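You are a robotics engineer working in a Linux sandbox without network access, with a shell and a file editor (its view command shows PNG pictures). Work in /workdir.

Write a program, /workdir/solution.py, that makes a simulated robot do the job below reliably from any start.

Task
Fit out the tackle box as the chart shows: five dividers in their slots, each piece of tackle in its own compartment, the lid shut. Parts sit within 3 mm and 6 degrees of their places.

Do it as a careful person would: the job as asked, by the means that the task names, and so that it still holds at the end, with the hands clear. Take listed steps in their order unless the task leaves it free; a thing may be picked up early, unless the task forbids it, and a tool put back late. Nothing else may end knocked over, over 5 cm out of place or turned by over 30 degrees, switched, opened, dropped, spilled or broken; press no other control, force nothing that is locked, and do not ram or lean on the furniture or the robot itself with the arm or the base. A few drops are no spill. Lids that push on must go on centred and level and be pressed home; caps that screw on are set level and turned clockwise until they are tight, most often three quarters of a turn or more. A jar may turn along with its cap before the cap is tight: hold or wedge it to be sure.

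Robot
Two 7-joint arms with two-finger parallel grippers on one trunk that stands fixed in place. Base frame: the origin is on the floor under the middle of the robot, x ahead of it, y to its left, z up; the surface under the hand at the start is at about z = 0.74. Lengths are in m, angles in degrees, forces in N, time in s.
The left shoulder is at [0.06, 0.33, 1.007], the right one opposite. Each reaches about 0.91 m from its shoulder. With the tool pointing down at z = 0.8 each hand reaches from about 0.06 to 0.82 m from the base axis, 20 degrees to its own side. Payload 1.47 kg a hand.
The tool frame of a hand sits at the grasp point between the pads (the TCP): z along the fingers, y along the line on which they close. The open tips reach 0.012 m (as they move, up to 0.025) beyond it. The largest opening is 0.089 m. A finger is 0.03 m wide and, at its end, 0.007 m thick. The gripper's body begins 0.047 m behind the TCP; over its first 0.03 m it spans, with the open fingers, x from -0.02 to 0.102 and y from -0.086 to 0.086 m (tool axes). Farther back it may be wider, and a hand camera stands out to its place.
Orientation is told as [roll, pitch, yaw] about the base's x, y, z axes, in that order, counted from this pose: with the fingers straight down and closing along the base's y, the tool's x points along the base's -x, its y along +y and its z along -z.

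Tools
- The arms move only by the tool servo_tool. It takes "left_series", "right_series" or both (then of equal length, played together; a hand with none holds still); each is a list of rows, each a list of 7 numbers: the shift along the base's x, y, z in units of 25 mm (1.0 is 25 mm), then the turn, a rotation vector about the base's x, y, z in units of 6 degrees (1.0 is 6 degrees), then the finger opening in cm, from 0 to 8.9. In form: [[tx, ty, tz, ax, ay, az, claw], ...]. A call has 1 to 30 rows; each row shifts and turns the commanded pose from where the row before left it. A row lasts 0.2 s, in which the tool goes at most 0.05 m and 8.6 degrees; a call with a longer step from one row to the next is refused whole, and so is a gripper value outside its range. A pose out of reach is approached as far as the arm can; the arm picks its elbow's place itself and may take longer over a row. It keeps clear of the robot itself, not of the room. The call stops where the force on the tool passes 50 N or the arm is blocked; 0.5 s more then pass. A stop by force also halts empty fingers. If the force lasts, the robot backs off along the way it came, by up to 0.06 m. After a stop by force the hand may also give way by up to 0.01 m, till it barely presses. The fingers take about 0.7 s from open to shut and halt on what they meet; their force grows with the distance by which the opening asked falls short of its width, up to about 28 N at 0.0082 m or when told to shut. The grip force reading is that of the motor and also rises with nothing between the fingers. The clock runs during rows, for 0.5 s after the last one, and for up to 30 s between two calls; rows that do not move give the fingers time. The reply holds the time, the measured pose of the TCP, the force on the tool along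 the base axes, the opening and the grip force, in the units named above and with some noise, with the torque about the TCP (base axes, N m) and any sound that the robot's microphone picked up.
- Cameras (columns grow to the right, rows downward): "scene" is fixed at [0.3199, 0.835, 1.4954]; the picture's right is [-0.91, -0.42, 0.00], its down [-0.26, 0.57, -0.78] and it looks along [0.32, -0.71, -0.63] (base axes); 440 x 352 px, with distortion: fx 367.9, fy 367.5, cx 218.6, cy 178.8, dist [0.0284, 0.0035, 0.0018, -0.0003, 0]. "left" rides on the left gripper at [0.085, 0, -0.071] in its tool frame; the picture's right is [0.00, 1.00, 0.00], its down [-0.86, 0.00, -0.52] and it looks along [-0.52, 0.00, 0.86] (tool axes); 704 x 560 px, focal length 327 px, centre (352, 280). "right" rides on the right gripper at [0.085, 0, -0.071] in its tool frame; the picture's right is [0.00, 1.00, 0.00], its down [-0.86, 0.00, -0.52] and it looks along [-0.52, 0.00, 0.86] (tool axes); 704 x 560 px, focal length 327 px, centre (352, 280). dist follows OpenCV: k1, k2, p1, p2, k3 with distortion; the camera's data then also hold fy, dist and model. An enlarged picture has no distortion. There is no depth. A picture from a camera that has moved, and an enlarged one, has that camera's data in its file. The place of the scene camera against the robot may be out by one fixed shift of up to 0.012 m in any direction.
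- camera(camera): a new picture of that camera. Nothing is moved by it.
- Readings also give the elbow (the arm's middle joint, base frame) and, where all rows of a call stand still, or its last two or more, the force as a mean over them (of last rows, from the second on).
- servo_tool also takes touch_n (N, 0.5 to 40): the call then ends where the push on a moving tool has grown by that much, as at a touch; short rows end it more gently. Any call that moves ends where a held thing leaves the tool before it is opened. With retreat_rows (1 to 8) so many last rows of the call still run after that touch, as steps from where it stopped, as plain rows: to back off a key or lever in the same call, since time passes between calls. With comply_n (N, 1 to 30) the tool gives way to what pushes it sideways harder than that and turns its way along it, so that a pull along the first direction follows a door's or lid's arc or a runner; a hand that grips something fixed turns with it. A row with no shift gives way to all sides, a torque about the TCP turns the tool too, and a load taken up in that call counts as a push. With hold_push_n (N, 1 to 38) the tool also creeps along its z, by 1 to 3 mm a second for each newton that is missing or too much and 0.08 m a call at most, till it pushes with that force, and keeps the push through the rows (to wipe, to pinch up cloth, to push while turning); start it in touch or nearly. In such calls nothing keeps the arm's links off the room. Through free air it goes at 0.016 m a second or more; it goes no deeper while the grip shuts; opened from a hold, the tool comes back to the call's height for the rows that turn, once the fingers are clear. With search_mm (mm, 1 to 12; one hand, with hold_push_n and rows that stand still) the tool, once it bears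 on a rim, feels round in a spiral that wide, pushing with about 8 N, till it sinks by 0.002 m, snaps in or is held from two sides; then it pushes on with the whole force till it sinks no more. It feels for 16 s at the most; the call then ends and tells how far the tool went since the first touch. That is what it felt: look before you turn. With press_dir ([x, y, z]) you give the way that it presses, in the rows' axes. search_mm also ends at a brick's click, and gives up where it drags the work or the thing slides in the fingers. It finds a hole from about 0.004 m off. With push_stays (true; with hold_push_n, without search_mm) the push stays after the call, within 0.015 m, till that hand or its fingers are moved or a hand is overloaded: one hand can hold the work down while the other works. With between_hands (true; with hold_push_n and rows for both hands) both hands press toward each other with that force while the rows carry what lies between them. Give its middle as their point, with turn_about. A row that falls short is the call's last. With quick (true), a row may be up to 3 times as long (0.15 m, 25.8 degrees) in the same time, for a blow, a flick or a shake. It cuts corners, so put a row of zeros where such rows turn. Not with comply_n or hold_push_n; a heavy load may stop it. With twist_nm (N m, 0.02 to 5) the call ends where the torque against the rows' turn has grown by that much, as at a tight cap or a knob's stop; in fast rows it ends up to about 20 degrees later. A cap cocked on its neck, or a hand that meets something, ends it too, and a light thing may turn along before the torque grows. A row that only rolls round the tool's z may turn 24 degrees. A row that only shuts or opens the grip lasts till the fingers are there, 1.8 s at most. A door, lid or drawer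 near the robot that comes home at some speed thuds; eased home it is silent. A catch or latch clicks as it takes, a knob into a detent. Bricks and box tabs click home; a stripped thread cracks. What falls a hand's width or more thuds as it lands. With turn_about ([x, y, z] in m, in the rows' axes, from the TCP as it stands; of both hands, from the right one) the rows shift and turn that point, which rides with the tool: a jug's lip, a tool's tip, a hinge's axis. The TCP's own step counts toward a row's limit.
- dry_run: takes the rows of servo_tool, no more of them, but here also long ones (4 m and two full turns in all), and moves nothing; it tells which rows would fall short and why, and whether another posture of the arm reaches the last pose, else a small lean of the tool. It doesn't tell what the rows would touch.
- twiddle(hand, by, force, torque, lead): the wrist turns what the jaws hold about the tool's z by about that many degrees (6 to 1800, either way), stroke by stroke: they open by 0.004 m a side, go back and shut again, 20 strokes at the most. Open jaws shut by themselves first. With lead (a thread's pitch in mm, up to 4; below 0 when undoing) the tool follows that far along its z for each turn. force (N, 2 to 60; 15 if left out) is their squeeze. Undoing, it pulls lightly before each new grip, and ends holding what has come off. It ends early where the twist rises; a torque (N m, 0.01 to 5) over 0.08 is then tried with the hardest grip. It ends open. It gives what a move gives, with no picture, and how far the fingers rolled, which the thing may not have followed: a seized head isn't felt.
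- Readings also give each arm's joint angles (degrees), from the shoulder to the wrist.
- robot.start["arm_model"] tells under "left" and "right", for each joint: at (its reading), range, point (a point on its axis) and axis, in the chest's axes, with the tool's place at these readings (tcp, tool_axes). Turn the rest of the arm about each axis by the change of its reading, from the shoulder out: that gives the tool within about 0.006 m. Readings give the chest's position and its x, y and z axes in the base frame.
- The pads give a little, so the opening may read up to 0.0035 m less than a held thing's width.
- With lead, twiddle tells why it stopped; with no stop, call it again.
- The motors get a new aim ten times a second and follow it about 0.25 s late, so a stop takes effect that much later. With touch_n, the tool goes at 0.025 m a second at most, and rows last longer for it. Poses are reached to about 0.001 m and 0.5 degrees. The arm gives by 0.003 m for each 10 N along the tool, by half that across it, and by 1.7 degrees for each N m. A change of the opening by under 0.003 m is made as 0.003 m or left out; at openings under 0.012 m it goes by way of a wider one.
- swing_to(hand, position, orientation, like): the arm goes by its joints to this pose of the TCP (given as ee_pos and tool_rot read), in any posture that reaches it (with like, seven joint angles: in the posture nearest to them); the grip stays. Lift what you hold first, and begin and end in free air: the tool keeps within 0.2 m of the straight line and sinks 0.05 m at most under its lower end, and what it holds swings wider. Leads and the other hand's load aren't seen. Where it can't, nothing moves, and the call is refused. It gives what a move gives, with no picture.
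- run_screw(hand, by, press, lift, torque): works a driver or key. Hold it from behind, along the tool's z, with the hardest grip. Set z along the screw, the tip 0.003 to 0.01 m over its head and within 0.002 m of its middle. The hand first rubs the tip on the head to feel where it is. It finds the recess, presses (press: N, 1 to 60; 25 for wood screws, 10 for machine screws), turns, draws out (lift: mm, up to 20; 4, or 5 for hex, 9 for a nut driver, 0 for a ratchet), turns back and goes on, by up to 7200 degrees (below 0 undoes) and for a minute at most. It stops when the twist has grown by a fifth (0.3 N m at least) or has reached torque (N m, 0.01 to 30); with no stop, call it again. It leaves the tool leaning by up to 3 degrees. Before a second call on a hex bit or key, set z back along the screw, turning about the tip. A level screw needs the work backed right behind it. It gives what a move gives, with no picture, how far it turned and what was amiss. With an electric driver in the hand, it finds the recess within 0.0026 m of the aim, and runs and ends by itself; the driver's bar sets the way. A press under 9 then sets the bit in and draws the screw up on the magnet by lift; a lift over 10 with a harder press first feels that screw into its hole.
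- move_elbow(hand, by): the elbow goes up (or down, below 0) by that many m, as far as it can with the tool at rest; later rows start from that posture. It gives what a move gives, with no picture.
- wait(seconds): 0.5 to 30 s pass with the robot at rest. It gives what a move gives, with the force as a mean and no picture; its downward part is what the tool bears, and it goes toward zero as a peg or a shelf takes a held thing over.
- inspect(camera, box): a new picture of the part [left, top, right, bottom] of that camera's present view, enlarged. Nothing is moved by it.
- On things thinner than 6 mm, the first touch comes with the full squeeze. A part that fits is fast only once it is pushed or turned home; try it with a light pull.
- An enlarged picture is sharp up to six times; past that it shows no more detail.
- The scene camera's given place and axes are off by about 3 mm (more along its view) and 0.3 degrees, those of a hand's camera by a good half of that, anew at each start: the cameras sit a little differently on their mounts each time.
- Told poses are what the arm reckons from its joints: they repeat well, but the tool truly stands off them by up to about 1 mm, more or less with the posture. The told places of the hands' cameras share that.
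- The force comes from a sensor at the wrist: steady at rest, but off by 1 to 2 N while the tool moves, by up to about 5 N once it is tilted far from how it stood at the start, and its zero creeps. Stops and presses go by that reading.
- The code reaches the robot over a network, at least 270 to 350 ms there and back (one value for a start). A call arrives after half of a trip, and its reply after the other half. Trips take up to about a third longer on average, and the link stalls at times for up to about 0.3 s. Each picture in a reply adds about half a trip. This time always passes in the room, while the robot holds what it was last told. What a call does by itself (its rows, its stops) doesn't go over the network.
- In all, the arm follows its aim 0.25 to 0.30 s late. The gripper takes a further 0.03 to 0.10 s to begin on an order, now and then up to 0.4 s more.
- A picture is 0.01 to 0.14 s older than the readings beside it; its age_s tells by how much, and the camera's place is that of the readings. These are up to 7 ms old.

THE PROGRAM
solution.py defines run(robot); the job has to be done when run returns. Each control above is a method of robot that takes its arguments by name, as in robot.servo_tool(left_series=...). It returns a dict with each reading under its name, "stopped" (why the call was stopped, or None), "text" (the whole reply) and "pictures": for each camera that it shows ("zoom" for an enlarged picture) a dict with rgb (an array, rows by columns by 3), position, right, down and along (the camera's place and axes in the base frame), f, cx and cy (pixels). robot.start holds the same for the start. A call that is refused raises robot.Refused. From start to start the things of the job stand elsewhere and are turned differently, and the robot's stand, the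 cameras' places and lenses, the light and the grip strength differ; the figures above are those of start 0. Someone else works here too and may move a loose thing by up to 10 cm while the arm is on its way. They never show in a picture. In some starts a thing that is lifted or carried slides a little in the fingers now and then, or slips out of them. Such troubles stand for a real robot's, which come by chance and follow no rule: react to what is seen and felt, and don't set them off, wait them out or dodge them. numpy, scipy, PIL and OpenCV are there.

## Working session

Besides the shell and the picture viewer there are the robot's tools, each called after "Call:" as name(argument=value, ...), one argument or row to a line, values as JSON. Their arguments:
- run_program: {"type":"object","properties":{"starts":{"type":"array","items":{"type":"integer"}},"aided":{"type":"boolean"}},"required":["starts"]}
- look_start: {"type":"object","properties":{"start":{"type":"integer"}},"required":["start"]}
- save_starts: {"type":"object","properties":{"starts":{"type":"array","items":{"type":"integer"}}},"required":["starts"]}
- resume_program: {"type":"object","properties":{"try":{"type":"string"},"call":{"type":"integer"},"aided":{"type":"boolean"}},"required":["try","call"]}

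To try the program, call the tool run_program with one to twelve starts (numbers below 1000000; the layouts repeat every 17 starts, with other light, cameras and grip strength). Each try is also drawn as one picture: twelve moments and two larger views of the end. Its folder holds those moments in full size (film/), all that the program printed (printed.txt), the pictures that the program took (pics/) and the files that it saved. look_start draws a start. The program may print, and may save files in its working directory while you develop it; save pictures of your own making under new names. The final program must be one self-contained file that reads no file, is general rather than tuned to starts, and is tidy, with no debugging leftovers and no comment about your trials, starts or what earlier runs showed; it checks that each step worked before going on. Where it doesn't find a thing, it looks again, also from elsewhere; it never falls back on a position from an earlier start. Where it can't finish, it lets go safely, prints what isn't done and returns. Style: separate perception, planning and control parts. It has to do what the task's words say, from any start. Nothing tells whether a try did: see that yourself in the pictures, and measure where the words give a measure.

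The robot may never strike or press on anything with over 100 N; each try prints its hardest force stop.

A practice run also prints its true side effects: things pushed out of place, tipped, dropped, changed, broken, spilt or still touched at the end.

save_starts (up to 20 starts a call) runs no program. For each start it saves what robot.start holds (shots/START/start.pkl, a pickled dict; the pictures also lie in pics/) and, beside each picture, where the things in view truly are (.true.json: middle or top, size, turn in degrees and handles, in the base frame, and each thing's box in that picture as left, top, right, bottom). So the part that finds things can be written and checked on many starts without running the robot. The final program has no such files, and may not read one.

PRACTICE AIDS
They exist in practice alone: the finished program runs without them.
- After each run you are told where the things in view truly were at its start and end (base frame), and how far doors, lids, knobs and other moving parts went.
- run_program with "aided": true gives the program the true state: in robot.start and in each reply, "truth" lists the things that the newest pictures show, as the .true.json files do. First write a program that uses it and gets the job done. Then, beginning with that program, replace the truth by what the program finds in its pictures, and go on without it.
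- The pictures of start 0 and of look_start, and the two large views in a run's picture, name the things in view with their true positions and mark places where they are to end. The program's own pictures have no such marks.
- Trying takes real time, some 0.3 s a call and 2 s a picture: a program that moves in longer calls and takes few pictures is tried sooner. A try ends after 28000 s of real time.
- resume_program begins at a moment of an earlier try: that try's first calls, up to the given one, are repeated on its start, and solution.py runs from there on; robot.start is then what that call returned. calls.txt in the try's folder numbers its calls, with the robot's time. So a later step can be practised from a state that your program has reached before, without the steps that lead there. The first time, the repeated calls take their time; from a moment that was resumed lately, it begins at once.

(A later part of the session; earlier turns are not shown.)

```bash
cd /workdir; cat src/p_handle.py src/q_job.py
```

```text
class Handler:
    """Picks things up, puts them down and works the lid."""

    def __init__(self, scout):
        self.scout, self.mover, self.rig, self.scene = scout, scout.mover, scout.rig, scout.scene
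        self.failed = []

    def choose(self, thing, rests, bearings=()):
        """The best hand, grasp and release for bringing a thing to one of the rests, or None.

        Grasps like one that has failed are left out. With bearings, the other hand is sent to watch the box.
        """
        refused = {hand: [] for hand in self.rig.hands}

        def plans(hand):
            unseen = all(view.side != hand.side for view in thing.views)
            transfers = plan_transfers(hand.reach, thing, rests, self.scene.obstacles(thing))
            for cost, (grasp, release) in islice(transfers, 150):
                if len(refused[hand]) > 7:
                    return
                yield cost + 4 * unseen, hand, grasp, release

        for _, hand, grasp, release in heapq.merge(*map(plans, self.rig.hands), key=lambda plan: plan[0]):
            if any(is_alike(grasp.tool, tool) for tool in self.failed + refused[hand]):
                continue
            self.mover.unwind(hand)
            self.mover.stand_by(hand, grasp.tool, bearings)
            if hand.can_reach(hand.reach.within(grasp.tool.raised(0.1)), grasp.tool, grasp.tool.raised(0.06),
                              release.tool.raised(0.05), release.tool):
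                return hand, grasp, release
            refused[hand].append(grasp.tool)
        return None

    def pick(self, hand, thing, grasp):
        """Takes a thing and lifts it."""
        name, width = thing.kind.name, grasp.load.width
        self.mover.travel(hand, grasp.tool.shifted(-0.065 * grasp.way_in), max(grasp.opening, 0.05))
        planned = thing.pose
        if not self.scout.confirm(hand, thing):
            raise Setback(f"the {name} has moved")
        tool = thing.pose @ planned.inverse() @ grasp.tool
        hand.grip(grasp.opening)
        stopped = hand.move(tool.shifted(-0.03 * grasp.way_in), touch_n=12) or hand.move(tool, step=0.005, touch_n=6)
        blocked = stopped and hand.pose.apart(tool)[0] > 0.003
        if not blocked:
            hand.grip(0.0)
        if blocked or not hand.holds(width):
            hand.grip(grasp.opening)
            hand.move(tool.shifted(-0.06 * grasp.way_in), step=0.02)
            thing.views = ()
            self.failed.append(grasp.tool)
            raise Setback(f"the fingers {'were blocked at' if blocked else 'missed'} the {name}")
        hand.load = grasp.load.slid(hand.pose.inverse() @ tool @ grasp.load.pose, hand.gap)
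        self.scene.things.remove(thing)
        hand.move(hand.pose.shifted(-0.015 * grasp.way_in), hand.pose.shifted(-0.055 * grasp.way_in), step=0.012)
        hand.check_load()

    def best_release(self, hand, rests, like=None):
        """The best release of the load into one of the rests; with like, the tool is turned about as in that one."""
        load = hand.load
        rests = [rest for rest in rests if like is None or (rest.pose @ load.pose.inverse()).apart(like.tool)[1] < 45]
        for _, release in plan_releases(hand.reach, load, rests, self.scene.obstacles()):
            return release
        raise Setback(f"the {load.kind.name} can't be put down as it sits in the fingers")

    def bring_to_box(self, hand, release):
        """Carries the load to over the front lane, and has the other hand check that the box is still there."""
        hover, box = hover_pose(release.tool, hand.load, 0.024), self.scene.box
        depth = box.local(hover.p)[0] - lane_x(0)
        if depth > 0.03 and not self.scene.is_over_box(hand.pose.p):
            self.mover.travel(hand, hover.shifted(-depth * box.R[:, 0]))
            self.scout.check_box(hand.other)

    def line_up(self, hand, rests_in, release):
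        """Holds the load over its place in the box until measuring both no longer changes the release."""
        release = self.best_release(hand, rests_in(self.scene.box), release)
        for _ in range(4):
            hover = hover_pose(release.tool, hand.load, 0.014)
            self.mover.travel(hand, hover)
            measured = self.scout.in_hand(hand)
            hand.check_load()
            release = self.best_release(hand, rests_in(self.scene.box), release)
            shift, angle = hover_pose(release.tool, hand.load, 0.014).apart(hover)
            if shift < 0.005 and angle < 4 and (measured or hand.load.kind is not DIVIDER):
                return release
        raise Setback(f"the {hand.load.kind.name} couldn't be lined up with its place")

    def put_in_box(self, hand, rests_in, release):
        """Lowers the load into its place in the box and lets go; where it catches, tries a little to either side."""
        self.bring_to_box(hand, release)
        for aside in (0, 0, 0.001, -0.001):
            release, load = self.line_up(hand, rests_in, release), hand.load
            way = (tilted_entry(release.tool, load, self.scene.box) if load.kind is DIVIDER
                   else straight_entry(release, load))
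            hand.move(*(pose.shifted(aside * self.scene.box.R[:, 0]) for pose in way), step=0.005, touch_n=6)
            hand.check_load()
            short = hand.pose.p[2] - release.tool.p[2]
            if short < 0.003 or (load.kind is not DIVIDER and release.drop + short < GENTLE_DROP):
                self.let_go(hand, load.opening, release.drop + short)
                return
            hand.move(hand.pose.at_height(hover_pose(release.tool, load, 0.014).p[2]), step=0.01)
        raise Setback(f"the {hand.load.kind.name} didn't go in")

    def put_on_table(self, hand, rests):
        release = self.best_release(hand, rests)
        self.mover.travel(hand, release.tool.raised(0.025))
        hand.move(release.tool.raised(-0.001 * (release.drop == 0)), step=0.005, touch_n=4)
        hand.check_load()
        self.let_go(hand, hand.load.width + 0.012, release.drop)

    def put_down_here(self, hand):
        """Lowers the load straight down until it touches, and lets go."""
        tool = hand.pose
        hand.move(tool.raised(TABLE_Z - hand.load.points(tool)[:, 2].min()), step=0.005, touch_n=4)
        self.let_go(hand, hand.load.opening, 0.0)

    def let_go(self, hand, opening, drop):
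        """Opens the fingers and lifts them clear; the load is expected to come to rest that much lower."""
        kind = hand.load.kind
        self.scene.things.append(Sighting(kind, (hand.pose @ hand.load.pose).raised(-drop)))
        hand.load = None
        if kind in SNUG and drop > 0.008:  # Once it has dropped, the fingers have room to come away from the walls.
            hand.grip(max(opening, 0.0248))
            hand.grip(0.0212)
        else:
            hand.grip(opening)
        hand.move(hand.pose.raised(0.01), hand.pose.raised(0.055), step=0.012)

    def shove(self, hand, thing):
        """Pushes a thing that can't be gripped where it lies a little way into the open; tells whether it did."""
        for start, end in islice(plan_shoves(hand.reach, thing, self.scene), 20):
            if any(is_alike(start, tool) for tool in self.failed):
                continue
            self.failed.append(start)
            self.mover.make_room(hand, start)
            if hand.can_reach(hand.reach.within(start.raised(0.1)), start, end):
                self.mover.travel(hand, start.raised(0.05), 0.0)
                thing.match, thing.views = 0.0, ()
                if not hand.move(start, step=0.005, touch_n=5) or hand.pose.apart(start)[0] < 0.002:
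                    hand.move(end, step=0.005, touch_n=8)
                back = hand.pose.shifted(0.002 * unit(start.p - end.p))
                hand.move(back, back.raised(0.05), step=0.012)
                return True
        return False

    def shut_lid(self):
        """Takes the lid's tab between the open fingers, leads it over and eases it down."""
        scene = self.scene
        options = [(cost, hand, way) for hand in self.rig.hands
                   for cost, way in plan_lid_ways(hand.reach, scene.box, scene.lid)]
        for _, hand, way in sorted(options, key=lambda option: option[0])[:12]:
            entry = way[0][0] @ Pose(np.array([0, 0, -0.05]))
            if hand.can_reach(hand.reach.within(entry.raised(0.03)), *(pose for pose, _ in way[::4]), way[-1][0]):
                break
        else:
            raise Setback("the lid is out of reach")
        self.mover.travel(hand, entry, way[0][1])
        before = scene.box
        self.scout.watch(hand)
        if scene.box.apart(before)[0] > 0.008:
            raise Setback("the box has moved")
        poses, gaps = [scene.box @ before.inverse() @ pose for pose, _ in way], [gap for _, gap in way]
        stopped = hand.move(poses[0], step=0.006, touch_n=4) or hand.play(poses[1:], gaps[1:], touch_n=10)
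        if stopped:
            hand.grip(hand.gap + 0.01)
        hand.move(hand.pose @ Pose(np.array([0, 0, -0.05])), step=0.01)


# ======================================================================================================================
# The job
# ======================================================================================================================

FACE_ON, ASLANT = (90, 75, 60), (60, 72, 50, 85)


class Job:
    """The steps of the task in their order, each tried again after a setback."""

    def __init__(self, robot):
        self.rig = Rig(robot)
        self.scene = Scene()
        self.mover = Mover(self.rig, self.scene)
        self.scout = Scout(self.mover)
        self.handler = Handler(self.scout)
        self.tried = Counter()

    def attempt(self, step, *arguments):
        """What a step gives, or None after a setback."""
        try:
            return step(*arguments)
        except (Setback, ValueError, cv2.error) as setback:
            print(f"Setback: {setback}.")
            self.tried["search"] += isinstance(setback, Lost)
            return None

    def persist(self, step, *arguments, tries=14):
        """Repeats a step until it tells that its aim is met."""
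        self.handler.failed.clear()
        self.tried.clear()
        for _ in range(tries):
            if self.attempt(step, *arguments):
                return True
            self.free_hands()
            if self.tried["search"]:
                break
        return False

    def free_hands(self):
        """Sets down whatever the hands still hold, and notes where a lost thing should be looked for."""
        for hand in self.rig.hands:
            if hand.load is not None and hand.holds(hand.load.width):
                rests = table_rests(self.scene, hand.load.kind, hand.pose @ hand.load.pose)
                self.attempt(self.handler.put_on_table, hand, rests)
            if hand.load is not None and hand.holds(hand.load.width):
                self.attempt(self.handler.put_down_here, hand)
            if hand.load is not None:
                self.scene.things.append(Sighting(hand.load.kind, (hand.pose @ hand.load.pose).at_height(BOARD_Z)))
                hand.load = None

    def get_ready(self):
        self.scout.find_box()
        self.scout.calibrate(self.rig.left)
        self.scout.read_chart()
        self.scout.survey(self.rig.left, [DIVIDER])
        self.scout.calibrate(self.rig.right)
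        self.scout.survey(self.rig.right, TACKLE)
        return True

    def place(self, thing, rests_in):
        """Brings a thing to one of its rests in the box and gives the hand that did it; None if there's no way."""
        bearings = FACE_ON if thing.kind is DIVIDER else ASLANT
        plan = self.handler.choose(thing, rests_in(self.scene.box), bearings)
        if plan is None:
            return None
        hand, grasp, release = plan
        self.handler.pick(hand, thing, grasp)
        self.tried["entry"] += 1
        self.mover.post(hand.other, bearings)
        self.handler.put_in_box(hand, rests_in, release)
        return hand

    def set_out(self, thing):
        """Moves a thing to where it lies better for the hands; tells whether there was a way."""
        plans = (self.handler.choose(thing, table_rests(self.scene, thing.kind, thing.pose, thing, righting))
                 for righting in (True, False))
        plan = next(filter(None, plans), None)
        if plan is None:
            return False
        hand, grasp, release = plan
        self.tried["set out"] += 1
        self.handler.pick(hand, thing, grasp)
        self.handler.put_on_table(hand, [release.rest])
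        return True

    def shove(self, thing):
        if not any(self.handler.shove(hand, thing) for hand in self.scout.hands_for(thing.pose.p)):
            self.handler.failed.clear()
            thing.views = ()
            raise Setback(f"no way to take the {thing.kind.name} was found")

    def fit_divider(self, slot):
        """Takes a divider one step toward a slot; tells whether one sits there."""
        scene = self.scene
        if self.tried.pop("entry", 0):
            self.scout.check_slot(slot)
        if slot in scene.seated:
            return True
        thing = self.scout.find(DIVIDER)
        if scene.is_over_box(thing.pose.p):
            self.scout.check_slot(slot, thing.views)
            if slot in scene.seated:
                return True
        hand = self.place(thing, lambda box: slot_rests(box, *slot))
        if hand:
            hand.grip(WIDE_OPEN)
            self.scout.check_slot(slot, self.scout.watch(hand, divider_seat(scene.box, *slot).p, 3.0))
            del self.tried["entry"]
        elif not self.set_out(thing):
            self.shove(thing)
        return slot in scene.seated

    def pack(self, kind, if_easy):
        """Takes a piece of tackle one step toward its compartment; if_easy leaves it where that needs a detour."""
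        scene, cell = self.scene, self.scene.chart.compartments[kind]
        thing = self.scout.find(kind)
        packed = scene.is_packed(kind)
        if packed and (lies_neatly(thing, scene.box, cell) or self.tried["tidying"]):
            return True
        self.tried["tidying"] += packed
        if self.place(thing, lambda box: compartment_rests(box, cell, kind)):
            return False
        if packed or if_easy:
            return True
        if not (self.tried["set out"] < 4 and self.set_out(thing)
                or self.place(thing, lambda box: compartment_rests(box, cell, kind, rough=True))):
            self.shove(thing)
        return False

    def review(self):
        self.scout.review_box()
        return True

    def shut(self):
        self.scout.look_at_lid()
        if self.scene.lid > 2:
            self.handler.shut_lid()
            self.scout.look_at_lid()
        return self.scene.lid <= 2

    def do(self):
        scene = self.scene
        if not self.persist(self.get_ready, tries=3):
            return
        for _ in range(2):
            for slot in sorted(scene.chart.slots, key=lambda slot: -slot[1]):
                self.persist(self.fit_divider, slot)
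            for if_easy, kind in product((True, False), TACKLE):
                if not scene.is_packed(kind):
                    self.persist(self.pack, kind, if_easy, tries=5 if if_easy else 14)
            self.persist(self.review, tries=2)
            if not self.missing():
                self.persist(self.shut, tries=5)
                return

    def missing(self):
        """What isn't in its place in the box."""
        scene = self.scene
        if scene.chart is None:
            return ["the dividers", "the tackle"]
        return ([f"the divider in lane {lane + 1}, slot {slot}" for lane, slot in scene.chart.slots
                 if (lane, slot) not in scene.seated]
                + [f"the {kind.name}" for kind in TACKLE if not scene.is_packed(kind)])

    def finish(self):
        self.free_hands()
        for hand in self.rig.hands:
            self.attempt(self.mover.park, hand)
        undone = self.missing() + (["the lid"] if self.scene.lid > 2 else [])
        print(f"Not done: {'; '.join(undone)}." if undone else "The tackle box is fitted out and shut.")


def run(robot):
    job = Job(robot)
    try:
        job.do()
    finally:
        job.finish()
```

```bash
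cd /workdir; cat src/m_control.py src/n_scout.py
```

```text
# ======================================================================================================================
# Control
# ======================================================================================================================

ROW_SHIFT, ROW_TURN, MAX_ROWS = 0.025, 6.0, 30
HOME_JOINTS = [-20.0, -30.0, 0.0, 139.0, 0.0, 71.0, -160.0]


class Setback(Exception):
    """A step that didn't work out; the job goes on from what is seen next."""


class Lost(Setback):
    """A thing that was looked for everywhere."""


class Rig:
    """The robot with its latest readings and its two hands."""

    def __init__(self, robot):
        self.robot = robot
        self.readings = dict(robot.start)
        self.hands = self.left, self.right = Hand(self, "left"), Hand(self, "right")

    def call(self, control, **arguments):
        try:
            reply = getattr(self.robot, control)(**arguments)
        except self.robot.Refused as refusal:
            raise Setback(f"{control} was refused: {refusal}") from refusal
        if control != "dry_run":
            self.readings.update(reply)
        return reply


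class Hand:
    """One arm with its gripper and camera."""

    def __init__(self, rig, side):
        self.rig, self.side = rig, side
        self.sign = 1 if side == "left" else -1
        self.reach = Reach.of(rig.readings, side)
        self.first_picture = rig.readings["pictures"].get(side) or self.picture()
        self.white = white_point(self.first_picture)
        self.mount_error = Pose()
        self.asked_gap = WIDE_OPEN
        self.load = None

    def reading(self, name):
        return self.rig.readings[f"{self.side}_{name}"]

    @property
    def other(self):
        return self.rig.right if self is self.rig.left else self.rig.left

    @property
    def pose(self):
        angles = Rotation.from_euler("xyz", self.reading("tool_rot"), degrees=True)
        return Pose(np.array(self.reading("ee_pos"), float), angles.as_matrix() @ FINGERS_DOWN)

    @property
    def gap(self):
        return float(self.reading("finger_gap"))

    @property
    def blocks(self):
        return hand_blocks(self.pose, self.gap)

    @property
    def wound_yaw(self):
        """The tool's yaw, counted on through full turns as the last joint counts it."""
        expected = heading(self.pose.p - self.reading("elbow")) + self.sign * (180 + self.reading("joint angles")[6])
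        return expected + wrap(lean_and_yaw(self.pose.R)[1] - expected)

    def picture(self):
        return self.rig.call("camera", camera=self.side)["pictures"][self.side]

    def look(self, at=None, zoom=1.0):
        """A new view; with a zoom, of the part of the picture round a point."""
        if at is None:
            picture = self.picture()
        else:
            size = np.array(self.first_picture["rgb"].shape[1::-1])
            local = (self.pose @ CAMERA).local(at)
            middle = local[:2] / local[2] * self.first_picture["f"] + size / 2
            corner = np.clip(middle - size / zoom / 2, 0, size - size / zoom)
            box = [int(value) for value in (*corner, *(corner + size / zoom))]
            picture = self.rig.call("inspect", camera=self.side, box=box)["pictures"]["zoom"]
        return View(picture, self.side, self.mount_error, self.white, self.blocks + self.other.blocks)

    def rows(self, poses, gaps):
        return [[*map(float, (end.p - start.p) / ROW_SHIFT), *map(float, turn_vector(end.R @ start.R.T) / ROW_TURN),
                 100 * float(min(gap, WIDE_OPEN))] for start, end, gap in zip([self.pose, *poses], poses, gaps)]

    def play(self, poses, gaps, **options):
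        """Goes through the poses, one a row; gives why it was stopped, or None."""
        for first in range(0, len(poses), MAX_ROWS):
            rows = self.rows(poses[first:first + MAX_ROWS], gaps[first:first + MAX_ROWS])
            self.asked_gap = rows[-1][-1] / 100
            reply = self.rig.call("servo_tool", **{f"{self.side}_series": rows}, **options)
            if reply["stopped"] or self.pose.apart(poses[first + len(rows) - 1])[0] > 0.008:
                return reply["stopped"] or "the arm fell short"
        return None

    def move(self, *goals, gap=None, step=0.04, **options):
        poses = self.reach.sweep(self.pose, self.wound_yaw, goals, step, min(7.5, step * 400))
        return self.play(poses, [self.asked_gap if gap is None else gap] * len(poses), **options)

    def grip(self, gap):
        self.play([self.pose], [gap])

    def can_reach(self, *goals):
        poses = self.reach.sweep(self.pose, self.wound_yaw, goals, 0.3, 60.0)
        reply = self.rig.call("dry_run", **{f"{self.side}_series": self.rows(poses, [self.asked_gap] * len(poses))})
        return "fall short" not in reply["text"]

    def holds(self, width):
        """Whether the shut fingers have stopped on a thing of about that width."""
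        return max(0.6 * width - 0.002, 0.0012) < self.gap < width + 0.006

    def check_load(self):
        if self.load is not None and not self.holds(self.load.width):
            raise Setback(f"the {self.load.kind.name} slipped out")


class Mover:
    """Takes the hands from place to place round what stands on the table."""

    def __init__(self, rig, scene):
        self.rig, self.scene = rig, scene

    def route(self, hand, goal, gap):
        obstacles = self.scene.obstacles() + [block.grown(0.015) for block in hand.other.blocks]
        return plan_route(hand.reach, hand.pose, hand.wound_yaw, goal, max(gap, hand.gap), obstacles, hand.load)

    def travel(self, hand, goal, gap=None):
        gap = hand.asked_gap if gap is None else gap
        self.make_room(hand, goal)
        for _ in range(2):
            route = self.route(hand, goal, gap)
            stopped = hand.move(*route, gap=gap) if route else "it has no free way"
            hand.check_load()
            shift, angle = hand.pose.apart(goal)
            if shift < 0.004 and angle < 3:
                return
            if hand.other.load is None and not self.is_parked(hand.other):
                self.park(hand.other)
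        raise Setback(f"the {hand.side} hand didn't arrive: {stopped}")

    def travel_to_any(self, hand, goals, gap):
        """Goes to the first of the goals that the arm can reach, and gives its number."""
        for number, goal in enumerate(goals):
            self.make_room(hand, goal)
            route = self.route(hand, goal, gap)
            if route and hand.can_reach(*route):
                self.travel(hand, goal, gap)
                return number
        raise Setback(f"the {hand.side} hand can't get where it should")

    @staticmethod
    def is_in_the_way(other, hand, goal):
        """Whether the other hand, at a pose, would hinder a hand at its goal."""
        return (hand.sign * (other.p[1] - goal.p[1]) > -0.08
                or hand_clearance(goal, WIDE_OPEN, hand_blocks(other, WIDE_OPEN), 0.06) < 0.05)

    def make_room(self, hand, goal):
        if hand.other.load is None and self.is_in_the_way(hand.other.pose, hand, goal):
            self.park(hand.other)

    @staticmethod
    def home(hand):
        return tool_pose([0.36, 0.46 * hand.sign, 1.0], 40 * hand.sign)

    def is_parked(self, hand):
        return hand.pose.apart(self.home(hand))[0] < 0.02

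    def park(self, hand):
        if not self.is_parked(hand):
            route = self.route(hand, self.home(hand), hand.asked_gap) or [hand.pose.raised(0.1), self.home(hand)]
            hand.move(*route)

    def unwind(self, hand):
        """Brings the elbow back over the arm's line, from which it drifts until the shoulder's joint is at its end."""
        if abs(hand.reading("joint angles")[2]) > 55 and hand.load is None:
            self.park(hand)
            if self.is_parked(hand):
                self.rig.call("swing_to", hand=hand.side, position=list(hand.reading("ee_pos")),
                              orientation=list(hand.reading("tool_rot")), like=HOME_JOINTS)

    def post(self, hand, bearings):
        """Brings a hand to where its camera watches the box."""
        posts = watch_posts(self.scene.box, hand.sign, bearings)
        if all(hand.pose.apart(post)[0] > 0.04 for post in posts):
            self.travel_to_any(hand, posts, WIDE_OPEN)

    def stand_by(self, hand, goal, bearings):
        """Has the other hand watch the box, or park if it would hinder this hand's way to a goal there."""
        posts = watch_posts(self.scene.box, hand.other.sign, bearings)
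        if posts and not self.is_in_the_way(posts[0], hand, goal):
            self.post(hand.other, bearings)
        else:
            self.park(hand.other)


class Scout:
    """Moves the cameras about and keeps the scene up to date with what they show."""

    def __init__(self, mover):
        self.mover, self.rig, self.scene = mover, mover.rig, mover.scene
        self.offset = Pose()

    def views_from(self, hand, poses):
        """A view from each of the poses that the hand gets to."""
        for pose in poses:
            try:
                self.mover.travel(hand, hand.reach.within(pose), WIDE_OPEN)
            except Setback:
                continue
            yield hand.look()

    def close_views(self, hand, where, apart_from=None):
        """Views from near by of the point that where() gives, each from another side than the one before."""
        scene, taken = self.scene, []
        while True:
            point, obstacles = where(), scene.obstacles(apart_from)
            options = [(view[0] + abs(wrap(yaw - hand.wound_yaw)) / 60 + 3 * (yaw in taken), yaw, view[1])
                       for yaw in range(0, 360, 45) if not taken or abs(wrap(yaw - taken[-1])) > 80
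                       for view in [close_view(hand.reach, point, yaw, obstacles)] if view]
            options.sort(key=lambda option: option[0])
            taken.append(options[self.mover.travel_to_any(hand, [option[2] for option in options], WIDE_OPEN)][1])
            yield self.check_box(hand)[0] if scene.is_over_box(point, 0.06) else hand.look()

    def hands_for(self, point):
        """The hands, the one that is better placed for a point first."""
        return sorted(self.rig.hands, key=lambda hand: np.linalg.norm(point - hand.reach.shoulder)
                      + 0.4 * min(np.linalg.norm(point - hand.pose.p), 0.4))

    # ---- Box and chart

    def find_box(self):
        for hand in self.rig.hands:
            self.mover.park(hand.other)
            places = ((0.45, 0.06), (0.35, 0.0), (0.55, 0.1), (0.45, 0.3))
            for view in self.views_from(hand, (tool_pose([x, y * hand.sign, 1.05]) for x, y in places)):
                box = find_box(view)
                if box is not None:
                    self.scene.move_box(box)
                    return
        raise Setback("the box wasn't found")

    def calibrate(self, hand):
        """Learns how the hand's camera sits on its mount, from views of the box at several turns of the wrist."""
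        self.mover.park(hand.other)
        for height in (0.17, 0.2, 0.15):
            over = self.scene.box.apply([-0.04, 0.04 * hand.sign, height])
            poses = [tool_pose(over, yaw * hand.sign, pitch) for yaw, pitch in ((0, 0), (60, 10), (130, 0))]
            views = list(self.views_from(hand, poses))
            boxes = [follow_box(view, self.scene.box) for view in views]
            if len(views) == len(poses) and all(box is not None and box.apart(boxes[0])[0] < 0.015 for box in boxes):
                error, box = calibrate_mount(views, boxes)
                if rims_agree(views, box):
                    hand.mount_error = error
                    self.scene.move_box(box)
                    return
            self.scene.move_box(next((box for box in boxes[::-1] if box is not None), self.scene.box))
        raise Setback(f"the {hand.side} camera couldn't be set against the box")

    def chart_views(self, hand):
        """Views toward the back of the table; one that shows a drawing is followed by one aimed right at it."""
        x, y = self.scene.box.p[:2]
        poses = (tool_pose([max(x - back, 0.38), y + aside * hand.sign, 1.02], yaw * hand.sign, pitch)
                 for back, aside, yaw, pitch in ((0.1, 0.29, 5, -49), (0.15, 0.36, -8, -42), (0.05, 0.24, 18, -54),
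                                                 (0.1, 0.29, 40, -45), (0.15, 0.1, -10, -45)))
        for view in self.views_from(hand, poses):
            yield view
            aims = [view.camera.p + view.rays(corners.mean(0)) for corners in drawing_corners(view)]
            yield from self.views_from(hand, (camera_pose(view.camera.p, aim, 16.0) for aim in aims[:1]))

    def read_chart(self):
        charts = (read_chart(view) for hand in self.rig.hands for view in self.chart_views(hand))
        self.scene.chart = next(filter(None, charts), None)
        if self.scene.chart is None:
            raise Setback("the chart couldn't be read")

    def check_box(self, hand):
        """Takes the box's pose from a view of this hand, as it stands; gives the view and that pose, if it shows."""
        view = hand.look()
        box = follow_box(view, self.scene.box)
        if box is not None:
            self.scene.move_box(box)
        return view, box

    def watch(self, hand, point=None, zoom=1.0):
        """Views of the box, or of a point over it, from a hand and from its partner, in terms of the first one's arm.

        The arms reckon their places slightly differently; the box, which both cameras see, ties them together.
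        """
        far_view, far_box = self.check_box(hand.other)
        view, box = self.check_box(hand)
        if box is None and far_box is None:
            raise Setback("the box is out of sight")
        if box is not None and far_box is not None and box.apart(far_box)[0] < 0.008:
            offset = box @ far_box.inverse()
            self.offset = offset if hand is self.rig.left else offset.inverse()
        offset = self.offset if hand is self.rig.left else self.offset.inverse()
        if box is None:
            self.scene.move_box(offset @ far_box)
        if point is not None:
            far_view = hand.other.look(point, zoom)
        far_view.camera = offset @ far_view.camera
        return [far_view, view]

    def views_of_box(self, place):
        """Two close views of a place, given in the box's frame, taken while the box stood still."""
        scene = self.scene
        for hand in self.hands_for(scene.box.apply(place)):
            views, box = [], scene.box
            try:
                for view in islice(self.close_views(hand, lambda: scene.box.apply(place)), 4):
                    views, box = [*(views if scene.box.apart(box)[0] < 0.005 else []), view], scene.box
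                    if len(views) == 2:
                        return views
            except Setback:
                continue
        raise Setback("the box couldn't be looked into")

    def check_slot(self, slot, views=None):
        """Notes whether a divider sits in a slot, from the views if they show it, else from close ones."""
        scene = self.scene
        scene.seated.discard(slot)
        if (views and is_seated(views, divider_seat(scene.box, *slot), scene.screens())
                or is_seated(self.views_of_box([lane_x(slot[0]), slot_y(slot[1]), 0.0]),
                             divider_seat(scene.box, *slot), scene.screens())):
            scene.seated.add(slot)
            scene.things = [thing for thing in scene.things if not scene.is_seated(thing)]

    def review_box(self):
        """Goes over all that should be in the box, and looks closer at whatever isn't plainly there."""
        scene = self.scene
        views, box = self.views_of_box([0, 0, 0.02]), scene.box
        doubted = [thing for thing in scene.things if scene.is_over_box(thing.pose.p)
                   and not sight_in_place(views, thing, scene.screens(thing))]
        for slot in scene.chart.slots:
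            self.check_slot(slot, views if scene.box.apart(box)[0] < 0.004 else None)
        for thing in doubted:
            if thing in scene.things:
                self.inspect(thing)

    def look_at_lid(self):
        for hand in self.rig.hands:
            self.mover.post(hand, (60, 72, 50, 85, 90, 75))
        views = [self.check_box(hand)[0] for hand in self.rig.hands]
        angle = lid_angle(views, self.scene.box)
        if angle is None:
            raise Setback("the lid's tab isn't in sight")
        self.scene.lid = angle

    # ---- Loose things

    def survey(self, hand, kinds, wide=False):
        """Looks over the hand's side of the table for things of these kinds, and for the boards."""
        scene, turn_out = self.scene, 25 * hand.sign
        places = [(0.36, 0.14, 0), (0.36, 0.40, 0), (0.6, 0.40, 0), (0.58, 0.2, 0), (0.62, 0.28, -15)]
        if wide:
            places = [(0.3, 0.02, 0), (0.5, 0.0, 0), (0.6, 0.12, -20), (0.45, 0.28, 0), (0.66, 0.42, -15),
                      (0.45, 0.55, 0), (0.28, 0.3, 10)]
            turn_out = 60 * hand.sign
        views = list(self.views_from(hand, (tool_pose([x, y * hand.sign, 1.0], turn_out * (1 - abs(pitch) / 20), pitch)
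                                            for x, y, pitch in places)))
        if not views:
            raise Setback(f"the {hand.side} hand couldn't look over the table")
        for name, kind in (("board", BOARD), ("rack", RACK)):
            found = find_board(views, kind, scene.screens())
            if found:
                setattr(scene, name, found.pose)
        scene.bare[hand.side] = bare_table(views)
        for kind in kinds:
            self.note_things(views, kind)

    def note_things(self, views, kind):
        """Brings the loose things of a kind up to date with the views."""
        scene = self.scene
        found = [replace(thing, views=()) for thing in search_thing(views, kind, scene.screens())]
        if kind is DIVIDER and scene.rack:
            found = [replace(thing, views=thing.views[-1:])
                     for thing in racked_dividers(views, scene.rack, scene.screens())] + found
        found = [thing for thing in found if thing.match > 0.55 and not scene.is_seated(thing)]
        known = [thing for thing in scene.things_of(kind) if not is_gone(views, thing, scene.screens())]
        count = DIVIDER_COUNT - len(scene.seated) if kind is DIVIDER else 1
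        scene.things = [thing for thing in scene.things if thing.kind is not kind] + distinct(found + known)[:count]

    def find(self, kind):
        """A close sighting of the next thing of a kind, looked for over ever more of the table and in the box."""
        scene = self.scene
        hands = self.rig.hands if kind is DIVIDER else self.rig.hands[::-1]
        if scene.stale:
            self.survey(hands[0], [kind] if kind is DIVIDER else [one for one in TACKLE if not scene.is_packed(one)])
            scene.stale = False
        searches = [partial(self.survey, hand, [kind], wide) for wide in (False, True) for hand in hands]
        searches.insert(1, lambda: self.note_things(self.views_of_box([0, 0, 0.02]), kind))
        while searches or scene.things_of(kind):
            thing = min(scene.things_of(kind), key=lambda one: (one.match > 0, one.pose.apart(scene.box)[0]),
                        default=None)
            if thing is None:
                searches.pop(0)()
            elif thing.views or self.inspect(thing):
                return thing
        raise Lost(f"the {kind.name} wasn't found")

    def inspect(self, thing):
        """Sights a thing closely from two sides, and tells whether it did; else forgets the thing."""
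        for hand in self.hands_for(thing.pose.p):
            try:
                if self.sight_closely(hand, thing):
                    return True
                break
            except Setback:
                continue
        self.scene.things.remove(thing)
        return False

    def sight_closely(self, hand, thing):
        scene, views, box = self.scene, [], self.scene.box
        for view in islice(self.close_views(hand, lambda: thing.pose.p, thing), 4):
            views, box = [*(views[-1:] if scene.box.apart(box)[0] < 0.005 else []), view], scene.box
            seen = sight_again(views, thing, scene.screens(thing))
            if seen is None and len(views) > 1:
                views = views[-1:]
                seen = sight_again(views, thing, scene.screens(thing))
            if seen is None:
                continue
            shift = seen.pose.apart(thing.pose)[0]
            scene.stale |= thing.match > 0 and shift > 0.025
            if len(views) > 1 and shift < 0.04:
                self.refine_boards(views)
                thing.adopt(settle(views, seen, scene.levels(seen), scene.screens(thing)))
                return True
            thing.pose = seen.pose
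        return False

    def refine_boards(self, views):
        for name, kind in (("board", BOARD), ("rack", RACK)):
            pose = getattr(self.scene, name)
            if pose is not None and any(view.faces(pose.p, 0.0) for view in views):
                seen = fit_thing(views, kind, pose, np.array([3, 3, 0.1, 0.1, 0.1, 1]), self.scene.screens())
                if seen.match > 0.65:
                    setattr(self.scene, name, seen.pose)

    def confirm(self, hand, thing):
        """Refines a sighting by a view from where the hand stands; tells whether the thing is still just there."""
        view = self.check_box(hand)[0] if self.scene.is_over_box(thing.pose.p) else hand.look()
        screens = self.scene.screens(thing)
        now = sight_in_place([view], thing, screens)
        if now is None:
            thing.views = ()
            return False
        unmoved = thing.kind is not DIVIDER and now.pose.apart(thing.pose)[0] < 0.0035
        views = [earlier for earlier in thing.views[-2:] if unmoved and earlier.side == hand.side]
        thing.adopt(now if thing.kind is DIVIDER else fit_lying([*views, view], thing.kind, thing.pose, screens))
        return True

    def in_hand(self, hand):
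        """Measures the box, and how the load sits between the fingers; tells whether the load showed clearly."""
        load, tool = hand.load, hand.pose
        views = self.watch(hand, (tool @ load.pose).p, 3.0 if load.kind is DIVIDER else 2.0)
        seen = sight_held(views, load.kind, tool @ load.pose, tool.R, self.scene.screens())
        held = tool.inverse() @ seen.pose
        hand.load = Load(load.kind, held, hand.gap) if load.kind is DIVIDER else load.slid(held, hand.gap)
        return seen.match > 0.5
```

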